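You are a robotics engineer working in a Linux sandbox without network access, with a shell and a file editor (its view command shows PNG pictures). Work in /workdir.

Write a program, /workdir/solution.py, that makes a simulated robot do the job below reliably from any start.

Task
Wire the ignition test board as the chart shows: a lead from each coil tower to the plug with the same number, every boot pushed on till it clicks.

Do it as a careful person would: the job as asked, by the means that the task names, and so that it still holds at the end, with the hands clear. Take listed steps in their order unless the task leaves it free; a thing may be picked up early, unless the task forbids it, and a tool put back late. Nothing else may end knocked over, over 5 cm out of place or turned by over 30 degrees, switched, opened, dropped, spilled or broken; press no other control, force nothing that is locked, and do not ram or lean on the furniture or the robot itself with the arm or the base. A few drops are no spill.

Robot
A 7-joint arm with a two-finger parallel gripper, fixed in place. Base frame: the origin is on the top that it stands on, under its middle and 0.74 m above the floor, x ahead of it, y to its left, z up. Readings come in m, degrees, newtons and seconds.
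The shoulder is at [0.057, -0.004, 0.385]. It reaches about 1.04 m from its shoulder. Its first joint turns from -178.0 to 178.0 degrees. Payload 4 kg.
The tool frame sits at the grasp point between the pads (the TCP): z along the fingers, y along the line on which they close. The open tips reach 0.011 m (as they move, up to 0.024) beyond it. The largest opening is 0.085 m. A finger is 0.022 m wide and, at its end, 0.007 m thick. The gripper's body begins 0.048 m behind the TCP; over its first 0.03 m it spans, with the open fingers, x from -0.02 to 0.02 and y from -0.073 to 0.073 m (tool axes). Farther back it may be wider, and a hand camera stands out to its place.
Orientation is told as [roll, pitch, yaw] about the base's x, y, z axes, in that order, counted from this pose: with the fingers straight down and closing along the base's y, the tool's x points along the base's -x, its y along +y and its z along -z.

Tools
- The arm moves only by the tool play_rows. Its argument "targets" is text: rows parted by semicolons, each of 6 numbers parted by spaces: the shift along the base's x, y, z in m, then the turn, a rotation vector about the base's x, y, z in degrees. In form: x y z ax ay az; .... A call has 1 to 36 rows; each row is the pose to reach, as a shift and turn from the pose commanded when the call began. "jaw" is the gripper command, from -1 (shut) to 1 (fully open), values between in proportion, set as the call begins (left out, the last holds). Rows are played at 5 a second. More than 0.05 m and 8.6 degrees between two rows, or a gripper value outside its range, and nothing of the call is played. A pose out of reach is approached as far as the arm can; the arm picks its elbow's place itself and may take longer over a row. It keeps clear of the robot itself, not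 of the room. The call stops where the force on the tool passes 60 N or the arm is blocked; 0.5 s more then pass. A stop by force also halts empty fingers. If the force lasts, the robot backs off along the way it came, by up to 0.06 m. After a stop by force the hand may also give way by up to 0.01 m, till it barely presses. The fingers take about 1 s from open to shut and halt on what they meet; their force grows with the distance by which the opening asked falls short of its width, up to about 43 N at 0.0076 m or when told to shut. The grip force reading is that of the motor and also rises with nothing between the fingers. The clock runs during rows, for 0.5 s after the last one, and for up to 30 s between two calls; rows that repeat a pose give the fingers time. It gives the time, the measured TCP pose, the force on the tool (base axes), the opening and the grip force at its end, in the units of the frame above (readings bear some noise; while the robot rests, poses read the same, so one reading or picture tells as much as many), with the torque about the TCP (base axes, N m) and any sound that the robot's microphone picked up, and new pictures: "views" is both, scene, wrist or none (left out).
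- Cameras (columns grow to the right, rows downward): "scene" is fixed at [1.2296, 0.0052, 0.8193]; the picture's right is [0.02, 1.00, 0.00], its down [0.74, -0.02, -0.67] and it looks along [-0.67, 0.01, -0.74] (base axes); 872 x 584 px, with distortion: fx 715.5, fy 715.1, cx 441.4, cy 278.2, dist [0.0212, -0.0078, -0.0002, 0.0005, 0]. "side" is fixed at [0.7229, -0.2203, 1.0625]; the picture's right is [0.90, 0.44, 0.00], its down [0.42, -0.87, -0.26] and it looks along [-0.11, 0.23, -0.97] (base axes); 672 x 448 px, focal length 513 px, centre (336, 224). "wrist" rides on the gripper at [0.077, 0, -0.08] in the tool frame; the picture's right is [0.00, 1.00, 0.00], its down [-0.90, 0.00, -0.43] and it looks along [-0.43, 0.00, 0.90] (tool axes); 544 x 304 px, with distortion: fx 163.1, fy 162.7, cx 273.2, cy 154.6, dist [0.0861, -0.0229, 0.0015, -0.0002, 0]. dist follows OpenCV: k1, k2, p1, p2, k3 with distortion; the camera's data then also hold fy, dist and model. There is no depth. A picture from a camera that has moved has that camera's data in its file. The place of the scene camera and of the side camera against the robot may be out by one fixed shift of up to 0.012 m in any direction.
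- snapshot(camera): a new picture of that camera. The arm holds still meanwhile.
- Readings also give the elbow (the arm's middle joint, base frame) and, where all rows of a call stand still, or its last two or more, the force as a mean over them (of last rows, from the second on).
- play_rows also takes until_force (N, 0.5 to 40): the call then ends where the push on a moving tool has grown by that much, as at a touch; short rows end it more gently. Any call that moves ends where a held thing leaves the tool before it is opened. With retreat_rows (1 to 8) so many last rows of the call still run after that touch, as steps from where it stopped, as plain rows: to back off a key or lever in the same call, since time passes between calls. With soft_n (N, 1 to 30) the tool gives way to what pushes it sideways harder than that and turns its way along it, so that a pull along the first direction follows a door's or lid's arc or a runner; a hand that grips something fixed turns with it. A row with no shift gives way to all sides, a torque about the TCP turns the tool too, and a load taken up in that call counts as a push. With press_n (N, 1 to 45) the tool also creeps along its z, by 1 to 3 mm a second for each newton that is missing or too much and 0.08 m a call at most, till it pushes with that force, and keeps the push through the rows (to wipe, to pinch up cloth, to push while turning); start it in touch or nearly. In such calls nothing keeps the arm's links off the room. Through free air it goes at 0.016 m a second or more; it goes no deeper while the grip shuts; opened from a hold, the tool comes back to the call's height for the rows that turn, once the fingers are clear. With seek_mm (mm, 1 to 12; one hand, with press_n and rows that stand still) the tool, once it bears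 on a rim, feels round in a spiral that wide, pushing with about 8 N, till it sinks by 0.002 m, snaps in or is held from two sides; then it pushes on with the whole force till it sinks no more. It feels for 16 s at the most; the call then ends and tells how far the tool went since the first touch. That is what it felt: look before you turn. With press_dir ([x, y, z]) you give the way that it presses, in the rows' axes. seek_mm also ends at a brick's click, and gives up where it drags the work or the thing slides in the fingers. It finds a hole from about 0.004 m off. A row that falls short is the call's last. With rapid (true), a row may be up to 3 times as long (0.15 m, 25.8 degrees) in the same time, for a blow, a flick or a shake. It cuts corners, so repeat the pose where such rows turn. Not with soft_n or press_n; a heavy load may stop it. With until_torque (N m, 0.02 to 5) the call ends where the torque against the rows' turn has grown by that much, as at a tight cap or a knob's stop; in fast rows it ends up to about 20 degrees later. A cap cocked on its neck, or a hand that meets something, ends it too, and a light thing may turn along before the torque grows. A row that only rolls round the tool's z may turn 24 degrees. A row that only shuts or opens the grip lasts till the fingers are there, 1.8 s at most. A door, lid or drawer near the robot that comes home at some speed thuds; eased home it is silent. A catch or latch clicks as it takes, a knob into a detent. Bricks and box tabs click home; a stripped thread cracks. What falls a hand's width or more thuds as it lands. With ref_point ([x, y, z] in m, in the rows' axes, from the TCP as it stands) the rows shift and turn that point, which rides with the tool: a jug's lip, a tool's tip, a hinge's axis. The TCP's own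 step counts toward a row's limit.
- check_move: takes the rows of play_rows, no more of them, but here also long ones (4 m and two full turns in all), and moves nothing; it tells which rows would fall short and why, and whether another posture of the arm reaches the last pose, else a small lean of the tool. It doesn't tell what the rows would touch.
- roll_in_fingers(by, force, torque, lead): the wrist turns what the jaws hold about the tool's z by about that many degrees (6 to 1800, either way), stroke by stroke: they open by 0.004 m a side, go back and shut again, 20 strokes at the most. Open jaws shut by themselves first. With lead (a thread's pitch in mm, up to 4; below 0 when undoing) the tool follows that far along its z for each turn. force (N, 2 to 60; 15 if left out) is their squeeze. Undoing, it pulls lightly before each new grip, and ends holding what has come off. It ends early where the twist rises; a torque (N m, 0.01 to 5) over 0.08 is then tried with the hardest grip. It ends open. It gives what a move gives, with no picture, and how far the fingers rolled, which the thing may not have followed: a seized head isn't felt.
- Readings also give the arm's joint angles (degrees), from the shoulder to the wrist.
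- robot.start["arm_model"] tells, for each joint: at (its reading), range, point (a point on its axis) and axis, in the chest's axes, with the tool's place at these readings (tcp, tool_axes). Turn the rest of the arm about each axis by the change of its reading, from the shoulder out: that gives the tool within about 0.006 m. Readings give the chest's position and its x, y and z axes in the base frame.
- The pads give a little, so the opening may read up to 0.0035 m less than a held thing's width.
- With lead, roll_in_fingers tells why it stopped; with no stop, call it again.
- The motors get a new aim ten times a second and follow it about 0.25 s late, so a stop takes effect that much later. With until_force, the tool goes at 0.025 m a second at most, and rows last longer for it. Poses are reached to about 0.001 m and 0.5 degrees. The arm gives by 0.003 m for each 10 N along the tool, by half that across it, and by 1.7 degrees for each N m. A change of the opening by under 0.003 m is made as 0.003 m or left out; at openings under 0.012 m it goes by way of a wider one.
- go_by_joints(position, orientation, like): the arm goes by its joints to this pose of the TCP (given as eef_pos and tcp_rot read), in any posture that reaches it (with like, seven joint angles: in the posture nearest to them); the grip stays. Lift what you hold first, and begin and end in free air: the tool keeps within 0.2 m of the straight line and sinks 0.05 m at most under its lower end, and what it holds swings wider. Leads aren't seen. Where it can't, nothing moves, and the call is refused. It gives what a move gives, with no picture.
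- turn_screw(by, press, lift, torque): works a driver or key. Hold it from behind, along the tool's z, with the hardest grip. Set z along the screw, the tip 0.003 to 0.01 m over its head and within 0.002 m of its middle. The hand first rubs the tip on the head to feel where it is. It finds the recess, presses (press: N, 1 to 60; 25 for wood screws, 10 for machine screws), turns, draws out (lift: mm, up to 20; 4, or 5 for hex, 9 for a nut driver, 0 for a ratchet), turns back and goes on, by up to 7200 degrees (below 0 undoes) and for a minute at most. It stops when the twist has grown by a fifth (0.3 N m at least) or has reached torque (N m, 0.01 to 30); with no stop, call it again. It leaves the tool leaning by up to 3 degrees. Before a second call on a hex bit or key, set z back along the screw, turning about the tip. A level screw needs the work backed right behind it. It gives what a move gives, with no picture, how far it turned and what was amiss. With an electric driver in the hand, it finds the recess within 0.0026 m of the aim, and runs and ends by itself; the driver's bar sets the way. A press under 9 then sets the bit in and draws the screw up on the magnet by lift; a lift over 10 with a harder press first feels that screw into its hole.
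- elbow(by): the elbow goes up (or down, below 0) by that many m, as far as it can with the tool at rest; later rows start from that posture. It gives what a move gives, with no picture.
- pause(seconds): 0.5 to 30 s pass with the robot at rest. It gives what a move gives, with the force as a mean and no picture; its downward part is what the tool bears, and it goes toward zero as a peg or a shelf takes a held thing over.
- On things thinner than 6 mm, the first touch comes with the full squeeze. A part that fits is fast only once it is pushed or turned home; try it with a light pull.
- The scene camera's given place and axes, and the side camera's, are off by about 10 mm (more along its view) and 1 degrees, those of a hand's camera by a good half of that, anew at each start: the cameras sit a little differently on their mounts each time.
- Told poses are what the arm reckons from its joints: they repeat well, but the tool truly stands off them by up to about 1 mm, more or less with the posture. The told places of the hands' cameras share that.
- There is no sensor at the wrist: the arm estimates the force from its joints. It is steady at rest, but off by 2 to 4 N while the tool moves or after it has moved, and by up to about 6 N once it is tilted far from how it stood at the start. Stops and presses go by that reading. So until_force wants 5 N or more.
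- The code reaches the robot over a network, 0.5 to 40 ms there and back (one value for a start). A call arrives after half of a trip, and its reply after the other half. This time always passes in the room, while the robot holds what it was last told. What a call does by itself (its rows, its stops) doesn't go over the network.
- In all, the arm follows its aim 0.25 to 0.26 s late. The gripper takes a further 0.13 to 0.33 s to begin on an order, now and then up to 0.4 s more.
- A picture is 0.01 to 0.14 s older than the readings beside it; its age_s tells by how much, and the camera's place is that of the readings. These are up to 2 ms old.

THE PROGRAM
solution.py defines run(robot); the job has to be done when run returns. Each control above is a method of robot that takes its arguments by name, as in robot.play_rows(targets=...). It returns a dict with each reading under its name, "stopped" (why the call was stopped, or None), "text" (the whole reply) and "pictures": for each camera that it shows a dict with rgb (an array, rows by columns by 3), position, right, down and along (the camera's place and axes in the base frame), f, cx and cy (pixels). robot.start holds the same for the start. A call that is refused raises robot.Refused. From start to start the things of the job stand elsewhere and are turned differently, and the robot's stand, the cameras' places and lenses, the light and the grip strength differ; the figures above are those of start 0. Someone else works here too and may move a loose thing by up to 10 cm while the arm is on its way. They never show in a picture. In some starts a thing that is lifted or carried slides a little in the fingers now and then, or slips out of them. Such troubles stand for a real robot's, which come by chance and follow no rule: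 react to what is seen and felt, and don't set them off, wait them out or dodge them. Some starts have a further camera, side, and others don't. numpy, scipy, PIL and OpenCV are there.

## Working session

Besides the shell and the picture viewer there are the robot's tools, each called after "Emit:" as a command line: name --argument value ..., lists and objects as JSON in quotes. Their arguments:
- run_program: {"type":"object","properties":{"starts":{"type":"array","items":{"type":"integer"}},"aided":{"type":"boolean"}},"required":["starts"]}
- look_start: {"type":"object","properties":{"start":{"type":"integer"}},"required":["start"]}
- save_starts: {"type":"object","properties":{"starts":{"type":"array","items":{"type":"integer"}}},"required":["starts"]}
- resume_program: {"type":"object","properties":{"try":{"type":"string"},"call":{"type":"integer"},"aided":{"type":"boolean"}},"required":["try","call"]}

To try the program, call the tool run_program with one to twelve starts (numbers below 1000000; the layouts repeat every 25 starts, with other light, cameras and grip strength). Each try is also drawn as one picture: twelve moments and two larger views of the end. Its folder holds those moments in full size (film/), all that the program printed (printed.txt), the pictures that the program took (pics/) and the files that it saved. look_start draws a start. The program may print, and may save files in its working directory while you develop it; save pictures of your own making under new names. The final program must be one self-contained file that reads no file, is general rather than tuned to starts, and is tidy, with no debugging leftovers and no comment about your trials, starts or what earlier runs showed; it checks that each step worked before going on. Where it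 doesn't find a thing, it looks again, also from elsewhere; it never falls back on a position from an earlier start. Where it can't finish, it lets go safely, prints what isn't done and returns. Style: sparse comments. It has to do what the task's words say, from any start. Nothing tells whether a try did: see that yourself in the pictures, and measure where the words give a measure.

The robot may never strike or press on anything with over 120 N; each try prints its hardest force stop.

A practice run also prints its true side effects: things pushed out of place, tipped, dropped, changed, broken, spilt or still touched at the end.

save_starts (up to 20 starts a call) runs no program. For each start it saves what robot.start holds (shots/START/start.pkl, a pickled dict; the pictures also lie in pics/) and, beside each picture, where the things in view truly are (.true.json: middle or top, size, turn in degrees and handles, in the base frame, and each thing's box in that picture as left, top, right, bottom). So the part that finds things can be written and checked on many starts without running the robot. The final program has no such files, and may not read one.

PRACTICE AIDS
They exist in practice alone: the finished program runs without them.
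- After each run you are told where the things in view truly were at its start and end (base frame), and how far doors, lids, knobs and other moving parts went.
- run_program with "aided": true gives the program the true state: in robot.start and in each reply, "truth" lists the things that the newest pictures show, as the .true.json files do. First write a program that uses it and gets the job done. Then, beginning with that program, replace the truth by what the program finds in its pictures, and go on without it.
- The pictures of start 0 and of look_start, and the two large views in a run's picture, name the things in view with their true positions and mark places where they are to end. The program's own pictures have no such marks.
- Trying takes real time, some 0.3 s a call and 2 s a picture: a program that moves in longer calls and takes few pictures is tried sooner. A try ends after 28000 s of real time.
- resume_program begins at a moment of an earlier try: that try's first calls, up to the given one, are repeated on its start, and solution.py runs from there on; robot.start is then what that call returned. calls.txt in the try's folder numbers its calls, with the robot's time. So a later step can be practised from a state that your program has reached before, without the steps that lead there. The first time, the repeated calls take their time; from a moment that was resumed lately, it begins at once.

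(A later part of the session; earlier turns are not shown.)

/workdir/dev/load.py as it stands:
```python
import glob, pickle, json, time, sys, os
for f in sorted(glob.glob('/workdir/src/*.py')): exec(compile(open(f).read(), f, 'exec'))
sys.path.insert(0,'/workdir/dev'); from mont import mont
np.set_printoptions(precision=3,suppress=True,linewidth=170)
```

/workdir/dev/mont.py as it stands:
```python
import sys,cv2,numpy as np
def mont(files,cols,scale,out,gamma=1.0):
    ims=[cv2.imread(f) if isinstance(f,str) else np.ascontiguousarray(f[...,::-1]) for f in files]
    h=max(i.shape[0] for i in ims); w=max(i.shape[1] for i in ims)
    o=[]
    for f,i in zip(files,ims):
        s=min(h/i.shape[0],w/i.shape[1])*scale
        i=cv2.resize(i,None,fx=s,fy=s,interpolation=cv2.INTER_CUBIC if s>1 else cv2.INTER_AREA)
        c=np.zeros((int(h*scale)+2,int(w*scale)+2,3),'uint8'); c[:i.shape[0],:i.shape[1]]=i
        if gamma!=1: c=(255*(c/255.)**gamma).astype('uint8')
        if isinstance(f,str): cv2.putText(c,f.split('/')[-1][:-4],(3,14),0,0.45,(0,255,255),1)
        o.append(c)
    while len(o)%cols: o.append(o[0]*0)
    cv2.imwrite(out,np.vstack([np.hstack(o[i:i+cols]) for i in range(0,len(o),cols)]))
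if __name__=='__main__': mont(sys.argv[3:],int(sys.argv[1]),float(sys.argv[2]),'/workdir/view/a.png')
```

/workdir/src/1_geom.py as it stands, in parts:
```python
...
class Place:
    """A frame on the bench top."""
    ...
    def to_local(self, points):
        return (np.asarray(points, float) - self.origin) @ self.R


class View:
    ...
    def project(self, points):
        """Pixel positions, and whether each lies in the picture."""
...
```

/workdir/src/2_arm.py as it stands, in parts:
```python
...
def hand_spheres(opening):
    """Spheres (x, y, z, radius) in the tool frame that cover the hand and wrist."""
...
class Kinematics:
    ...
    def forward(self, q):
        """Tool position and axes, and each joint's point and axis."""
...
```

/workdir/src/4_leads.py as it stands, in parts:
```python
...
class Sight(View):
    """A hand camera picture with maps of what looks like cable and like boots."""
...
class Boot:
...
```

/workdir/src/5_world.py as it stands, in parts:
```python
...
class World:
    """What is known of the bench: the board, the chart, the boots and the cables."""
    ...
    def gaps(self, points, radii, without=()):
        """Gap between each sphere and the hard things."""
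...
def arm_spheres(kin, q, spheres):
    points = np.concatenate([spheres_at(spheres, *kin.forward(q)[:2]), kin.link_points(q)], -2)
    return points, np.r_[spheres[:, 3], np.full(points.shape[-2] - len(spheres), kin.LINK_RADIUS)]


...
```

View /workdir/view/a.png

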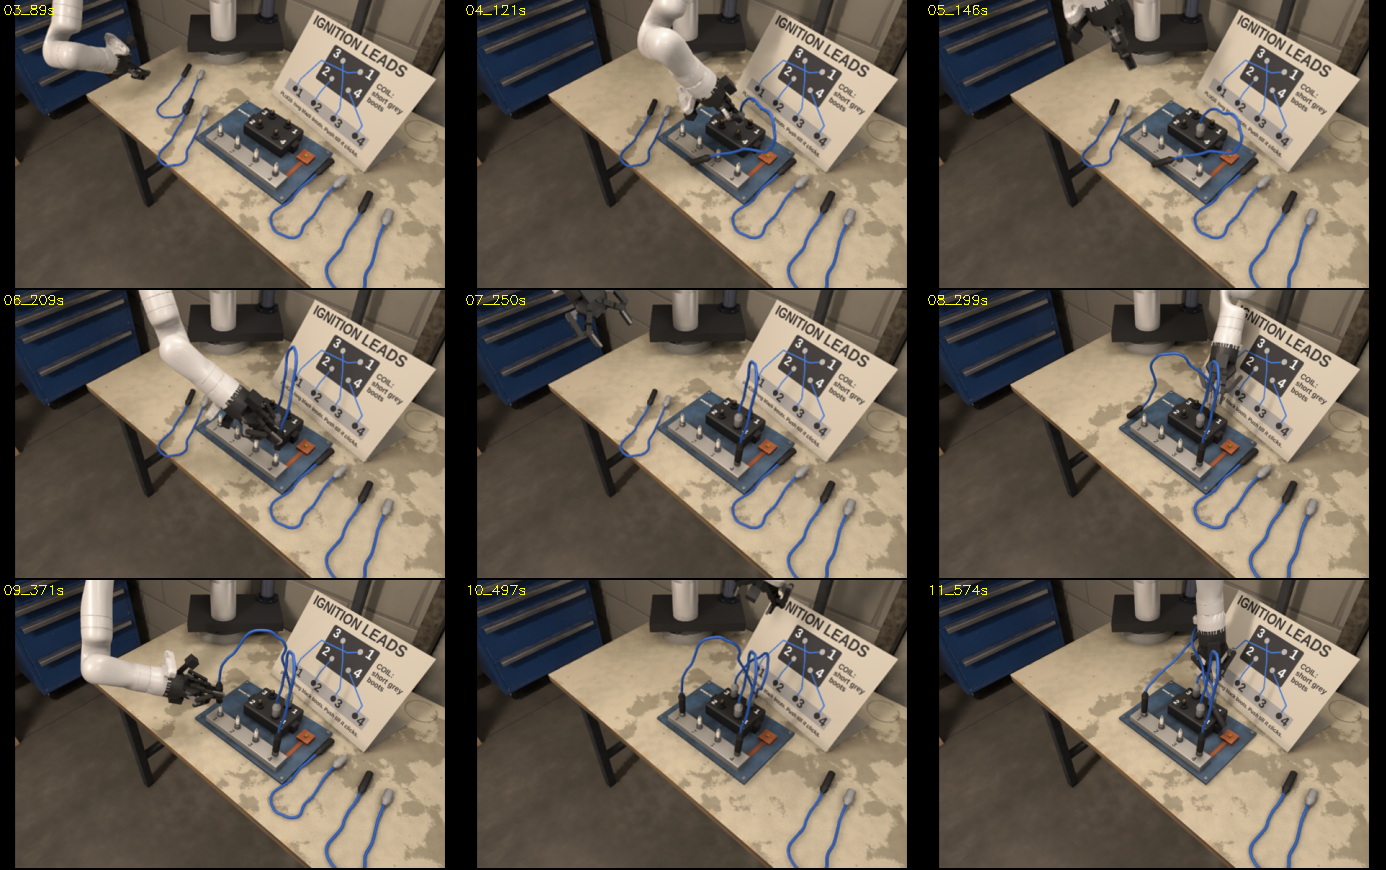

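```bash
cd /workdir && python3 dev/mont.py 3 0.72 $(for s in 8 7 10; do ls runs/008_start$s/film/* | tail -4 | sed -n '1p;2p;4p'; done)
```

```text
(no output)
```

View /workdir/view/a.png

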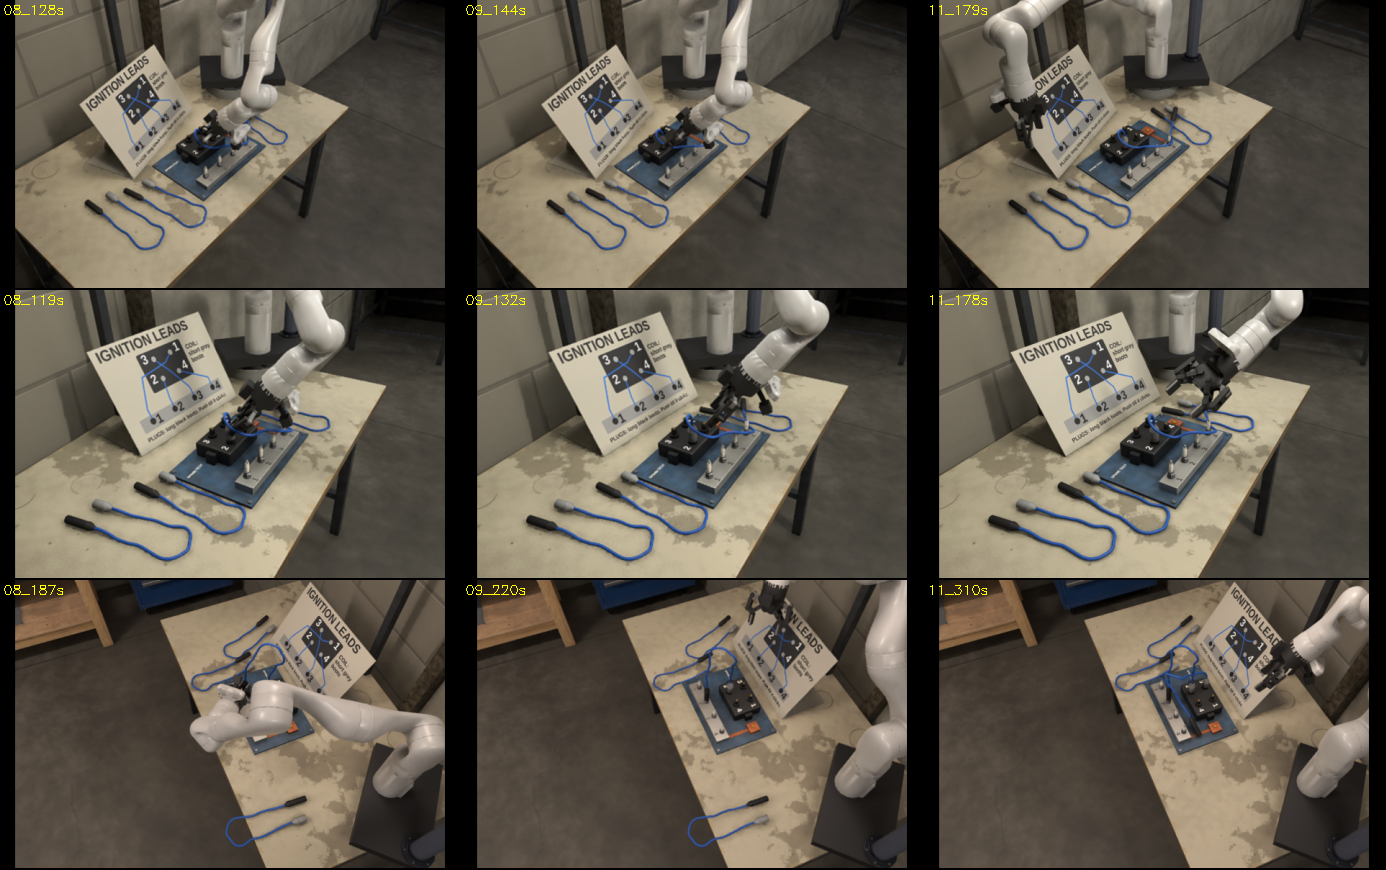

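```bash
cd /workdir && awk '/^#32[3-9] |^#33[0-9] /,/^chest position/' runs/008_start0/replies.txt | grep -v -E "^(elbow|chest|joints allow|ft_torque|grasp_force)" | cut -c1-420 | paste -sd' ' | sed 's/#/\n#/g'; grep -E "^(grey|black) slant" runs/008_start*/printed.txt | cut -c1-250
```

```text
#323 go_by_joints {'position': [0.406682491516918, 0.18483426503687012, 0.19081197459391963], 'orientation': [5.854692376877265, -25.217622722989855, 177.64814620024035], 'like': [15.20533486743445, 45.64828001269568, -14.13279922650359, 88.46680683113118, 3.2035343698083927, 71.85445841752211, -30.156200779192076]} clock: 551.8 eef_pos: [0.4073, 0.1849, 0.1908] tcp_rot: [5.8, -25.1, 177.7] contact_force: [-1.7, -0.6, 1.6] grip_width: 0.0852 joint angles: [15.4, 45.6, -13.8, 88.4, 3.0, 71.9, -29.9] 
#324 go_by_joints {'position': [0.4075390164363951, 0.19062329148135965, 0.16999999999473336], 'orientation': [8.763425406742629, -31.25821539948453, 119.29442962150584], 'like': [7.668249068599524, 43.9080526646517, -2.007488772142951, 100.98191727429011, -28.45001523351278, 58.9843631269836, -47.60186723853252]} clock: 554.8 eef_pos: [0.4075, 0.1911, 0.1703] tcp_rot: [8.8, -30.9, 119.4] contact_force: [-2.1, -0.5, 3.0] grip_width: 0.0852 joint angles: [8.2, 43.7, -1.6, 101.0, -28.5, 59.0, -47.7] 
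#325 go_by_joints {'position': [0.4083955414597482, 0.1964123179482501, 0.17000000010567423], 'orientation': [16.51093592737097, -23.047306119695467, 54.590207128281456], 'like': [12.955989521527, 34.06419292278282, 6.782987353935165, 123.58774358507848, -61.72984959166183, 36.66575061118541, -74.18524803607357]} clock: 557.2 eef_pos: [0.4088, 0.197, 0.169] tcp_rot: [16.8, -23.1, 54.8] contact_force: [1.7, 2.6, -1.9] grip_width: 0.0852 joint angles: [11.9, 34.4, 5.4, 123.2, -60.9, 36.4, -74.7] 
#326 go_by_joints {'position': [0.4092520663168963, 0.20220134437746534, 0.10152049334806051], 'orientation': [8.545680809881832, -10.546702018918491, -6.249911478037819], 'like': [31.906803541812348, 39.33131156502066, 3.6550757389523416, 128.98901435540586, -119.36330978727091, 3.666173784007789, -95.79629224686913]} clock: 560.8 eef_pos: [0.432, 0.2122, 0.1099] tcp_rot: [10.9, -12.0, 0.3] contact_force: [44.7, 3.7, 9.9] grip_width: 0.0828 joint angles: [23.3, 39.3, -3.9, 126.1, -110.6, 2.4, -94.3] 
#327 play_rows {'targets': 1} clock: 561.6 eef_pos: [0.4303, 0.2132, 0.1094] tcp_rot: [11.0, -11.8, 0.7] contact_force: [44.8, 0.8, 8.9] mean force: [44.79, 1.64, 9.14] grip_width: 0.0833 joint angles: [23.3, 39.4, -4.0, 126.2, -110.4, 2.6, -94.1] 
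#328 play_rows {'targets': 6, 'jaw': -0.19999999999999996} clock: 564.1 eef_pos: [0.4255, 0.2004, 0.1063] tcp_rot: [10.3, -11.1, -3.3] contact_force: [31.8, -7.2, 10.1] mean force: [35.88, -5.53, 10.92] grip_width: 0.0331 joint angles: [25.4, 39.2, -0.7, 127.6, -113.1, 3.6, -95.5] 
#329 play_rows {'targets': 3} clock: 565.3 eef_pos: [0.4319, 0.2064, 0.0786] tcp_rot: [8.2, -11.8, -3.7] contact_force: [17.8, -4.6, 32.0] grip_width: 0.034 joint angles: [35.9, 44.2, 10.3, 125.9, -117.7, 8.6, -95.2] 
#330 play_rows {'targets': 5, 'until_force': 12} clock: 567.0 eef_pos: [0.4403, 0.2082, 0.0744] tcp_rot: [6.6, -12.5, -2.8] contact_force: [2.4, -5.4, 18.4] grip_width: 0.034 joint angles: [36.4, 45.1, 9.8, 124.2, -117.6, 6.5, -95.3] 
#331 play_rows {'targets': 7, 'jaw': -1.0} clock: 569.6 eef_pos: [0.4398, 0.2065, 0.0722] tcp_rot: [7.0, -12.6, -3.6] contact_force: [3.2, -5.7, 13.5] mean force: [3.18, -5.7, 14.75] grip_width: 0.0 joint angles: [37.7, 45.6, 12.0, 124.8, -119.1, 8.5, -94.7] 
#332 play_rows {'targets': 6, 'jaw': -0.6941176470588235} clock: 572.8 eef_pos: [0.4401, 0.205, 0.0768] tcp_rot: [7.2, -12.4, -2.9] contact_force: [1.5, -1.4, 5.8] mean force: [1.48, -1.69, 5.73] grip_width: 0.012 joint angles: [35.3, 44.6, 9.6, 124.7, -117.0, 7.1, -94.9] 
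#333 play_rows {'targets': 5} clock: 574.3 eef_pos: [0.4303, 0.1949, 0.1246] tcp_rot: [9.0, -12.0, -2.9] contact_force: [19.5, -8.9, -8.3] grip_width: 0.0124 joint angles: [18.5, 36.9, -10.3, 126.8, -114.9, -4.5, -92.4]
runs/008_start0/printed.txt:grey slant 52.0 1.0 h [-0.549 -0.836  0.   ] 0:-0.4/0N 3:2.4/1N 6:3.1/6N 9:3.5/10N 12:10.3/4N 15:12.1/5N 18:13.2/8N 21:13.9/12N 24:17.7/12N* 27:18.2/15N* 30:18.3/22N* 33:18.6/27N* 36:18.6/34N* 39:18.7/39N*
runs/008_start0/printed.txt:black slant 35.0 1.0 h [-0.936 -0.353  0.   ] 0:-0.4/-0N 3:2.3/0N 6:5.7/0N 9:8.9/0N 12:11.8/1N 15:13.2/3N 18:16.7/3N 21:18.8/5N 24:21.9/6N 27:24.6/6N 30:25.4/10N 33:26.5/14N 36:27.4/17N 39:31.3/15N 42:33.9/16N* 45:33.9/21N
runs/008_start0/printed.txt:grey slant 52.0 1.0 h [-0.449  0.893  0.   ] 0:0.2/-0N 3:1.6/2N 6:2.2/8N 9:6.5/5N 12:10.2/3N 15:11.3/8N 18:12.3/12N 21:15.5/11N 24:17.0/16N* 27:17.1/22N* 30:17.1/28N* 33:17.2/34N* 36:17.8/40N*
runs/008_start0/printed.txt:black slant 25.0 -1.0 h [-0.549 -0.836  0.   ] 0:0.3/0N 3:2.7/0N 6:6.2/0N 9:9.1/1N 12:11.7/3N 15:15.2/2N 18:16.8/4N 21:18.5/8N 24:22.3/5N 27:24.3/7N 30:25.4/12N 33:26.2/16N 36:30.4/13N 39:32.9/14N* 42:32.9/21N* 45:32.9/27N
runs/008_start0/printed.txt:grey slant 15.0 -1.0 h [-0.989 -0.151  0.   ] 0:-0.2/2N 3:0.7/4N 6:1.9/9N 9:5.2/4N 12:9.2/5N 15:11.1/8N 18:12.3/12N 21:13.4/17N 24:17.0/15N* 27:17.0/22N* 30:17.1/26N* 33:17.1/33N* 36:17.3/39N*
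runs/008_start10/printed.txt:grey slant 45.0 1.0 h [-0.546  0.838  0.   ] 0:-0.8/3N 3:-0.2/6N 6:4.0/6N 9:7.6/5N 12:8.6/8N 15:9.5/13N 18:10.1/16N 21:13.9/14N* 24:14.0/19N* 27:14.1/25N* 30:14.1/29N* 33:14.3/34N* 36:14.6/40N*
runs/008_start10/printed.txt:black slant 25.0 -1.0 h [ 0.708 -0.706  0.   ] 0:-0.2/0N 3:2.4/0N 6:6.1/-1N 9:8.8/-0N 12:11.6/-0N 15:14.5/1N 18:16.0/4N 21:17.1/6N 24:21.3/4N 27:23.0/8N 30:24.1/12N 33:24.9/15N 36:28.6/12N 39:31.4/12N* 42:31.4/18N* 45:31.
runs/008_start10/printed.txt:grey slant 52.0 1.0 h [0.776 0.631 0.   ] 0:-0.4/-1N 3:1.2/3N 6:1.6/8N 9:6.3/6N 12:10.1/5N 15:10.8/9N 18:11.9/14N 21:15.9/12N* 24:16.1/18N* 27:16.1/22N* 30:16.1/29N* 33:16.3/35N* 36:16.4/40N*
runs/008_start7/printed.txt:grey slant 52.0 1.0 h [ 0.356 -0.935  0.   ] 0:0.1/-1N 3:2.0/2N 6:5.4/1N 9:7.2/5N 12:10.3/4N 15:11.9/6N 18:12.8/11N 21:13.8/15N 24:17.7/11N* 27:17.8/16N* 30:18.0/22N* 33:18.0/27N* 36:18.8/31N* 39:19.0/37N* 42:19.6/42N*
runs/008_start8/printed.txt:grey slant 52.0 1.0 h [ 0.154 -0.988  0.   ] 0:-0.0/-1N 3:3.1/-3N 6:5.3/1N 9:6.7/4N 12:11.0/5N 15:12.0/9N 18:12.8/13N 21:15.3/12N 24:17.5/13N* 27:17.4/20N* 30:17.5/26N* 33:19.7/29N* 36:20.0/36N* 39:26.1/27N* 42:28.0/28N* 4
```

```bash
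cd /workdir && cat >> dev/data6.py <<'EOF'
def world_from(r):
    w=World(Place(*r['board'])); w.chart=r['chart'] is not None and Place(*r['chart']) or None
    w.loose=[Boot(*b) for b in r['loose']]; w.seated={k:Boot(*b) for k,b in r['seated'].items()}; w.cloud=r['cloud']; w.unseen_height=r['unseen']
    return w
def load_look(run,n):
    L=pickle.load(open(f'/workdir/runs/{run}/look{n:02d}.pkl','rb')); b=Place(*L['after']['board'])
    L['sights']=[Sight(p,L['error'],b) for p in L['pics']]; L['board']=b
    L['kin']=Kinematics(pickle.load(open(f'/workdir/runs/{run}/start.pkl','rb')))
    t={}
    for p in L['pics']:
        for x in p.get('truth') or []: t[(x['name'],tuple(np.round(x['centre'],2)))]=x
    L['truth']=list(t.values())
    return L
def overlay(s,w=None,cloud=None,boots=(),scale=1.0):
    im=cv2.resize(s.rgb,None,fx=scale,fy=scale,interpolation=cv2.INTER_CUBIC)
    f=lambda p:np.int32((s.project(np.asarray(p))[0]+.5)*scale)
    if w is not None: cloud=w.cloud; boots=w.loose
    if cloud is not None and len(cloud):
        for u in f(cloud)[s.project(cloud)[1]]: im[u[1],u[0]]=(255,255,0)
    for b in boots:
        if s.project(b.middle)[1]: cv2.line(im,tuple(f(b.tail)),tuple(f(b.mouth)),(255,0,0) if b.kind=='black' else (0,255,0),1)
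    return im
EOF
cat > /tmp/v.py <<'EOF'
exec(open('dev/data6.py').read())
L=load_look('008_start0',13); w=world_from(L['after']); kin=L['kin']
for q in ([31.9,39.3,3.66,129,-119.4,3.7,-95.8],[23.3,39.3,-3.9,126.1,-110.6,2.4,-94.3]):
    q=np.radians(q); sp=hand_spheres(.085); pts,r=arm_spheres(kin,q,sp)
    g=w.gaps(pts,r); d=cKDTree(w.cloud).query(pts)[0]-r
    print('hard',g.min(),np.r_[sp,np.zeros((7,4))][g.argmin()],'cable',d.min(),np.r_[sp,np.zeros((7,4))][d.argmin()],w.board.to_local(kin.forward(q)[0]), w.board.to_local(kin.forward(q)[2]))
print(w.chart.pose,w.cloud[:,2].max())
L2=load_look('008_start0',12)
mont([overlay(s,w) for s in L2['sights'][:5]+L['sights']],3,1.1,'view/a.png',0.8)
EOF
python3 /tmp/v.py
```

```text
hard 0.02111600867082603 [-0.008 -0.046  0.008  0.004] cable 0.005070949758621924 [-0.041  0.    -0.087  0.025] [-0.016  0.097  0.102] [[-0.406  0.203  0.257]
 [-0.407  0.198  0.385]
 [-0.279  0.161  0.548]
 [-0.147  0.136  0.71 ]
 [-0.107  0.123  0.506]
 [-0.087  0.112  0.403]
 [-0.049  0.104  0.24 ]]
hard 0.010315977966493538 [-0.008 -0.046  0.008  0.004] cable -0.004951483279100305 [-0.041  0.    -0.087  0.025] [0.007 0.088 0.11 ] [[-0.406  0.203  0.257]
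 [-0.408  0.198  0.385]
 [-0.287  0.143  0.548]
 [-0.161  0.099  0.711]
 [-0.106  0.096  0.51 ]
 [-0.079  0.091  0.407]
 [-0.032  0.089  0.247]]
[0.446 0.282 0.592] 0.30198027172543573
```

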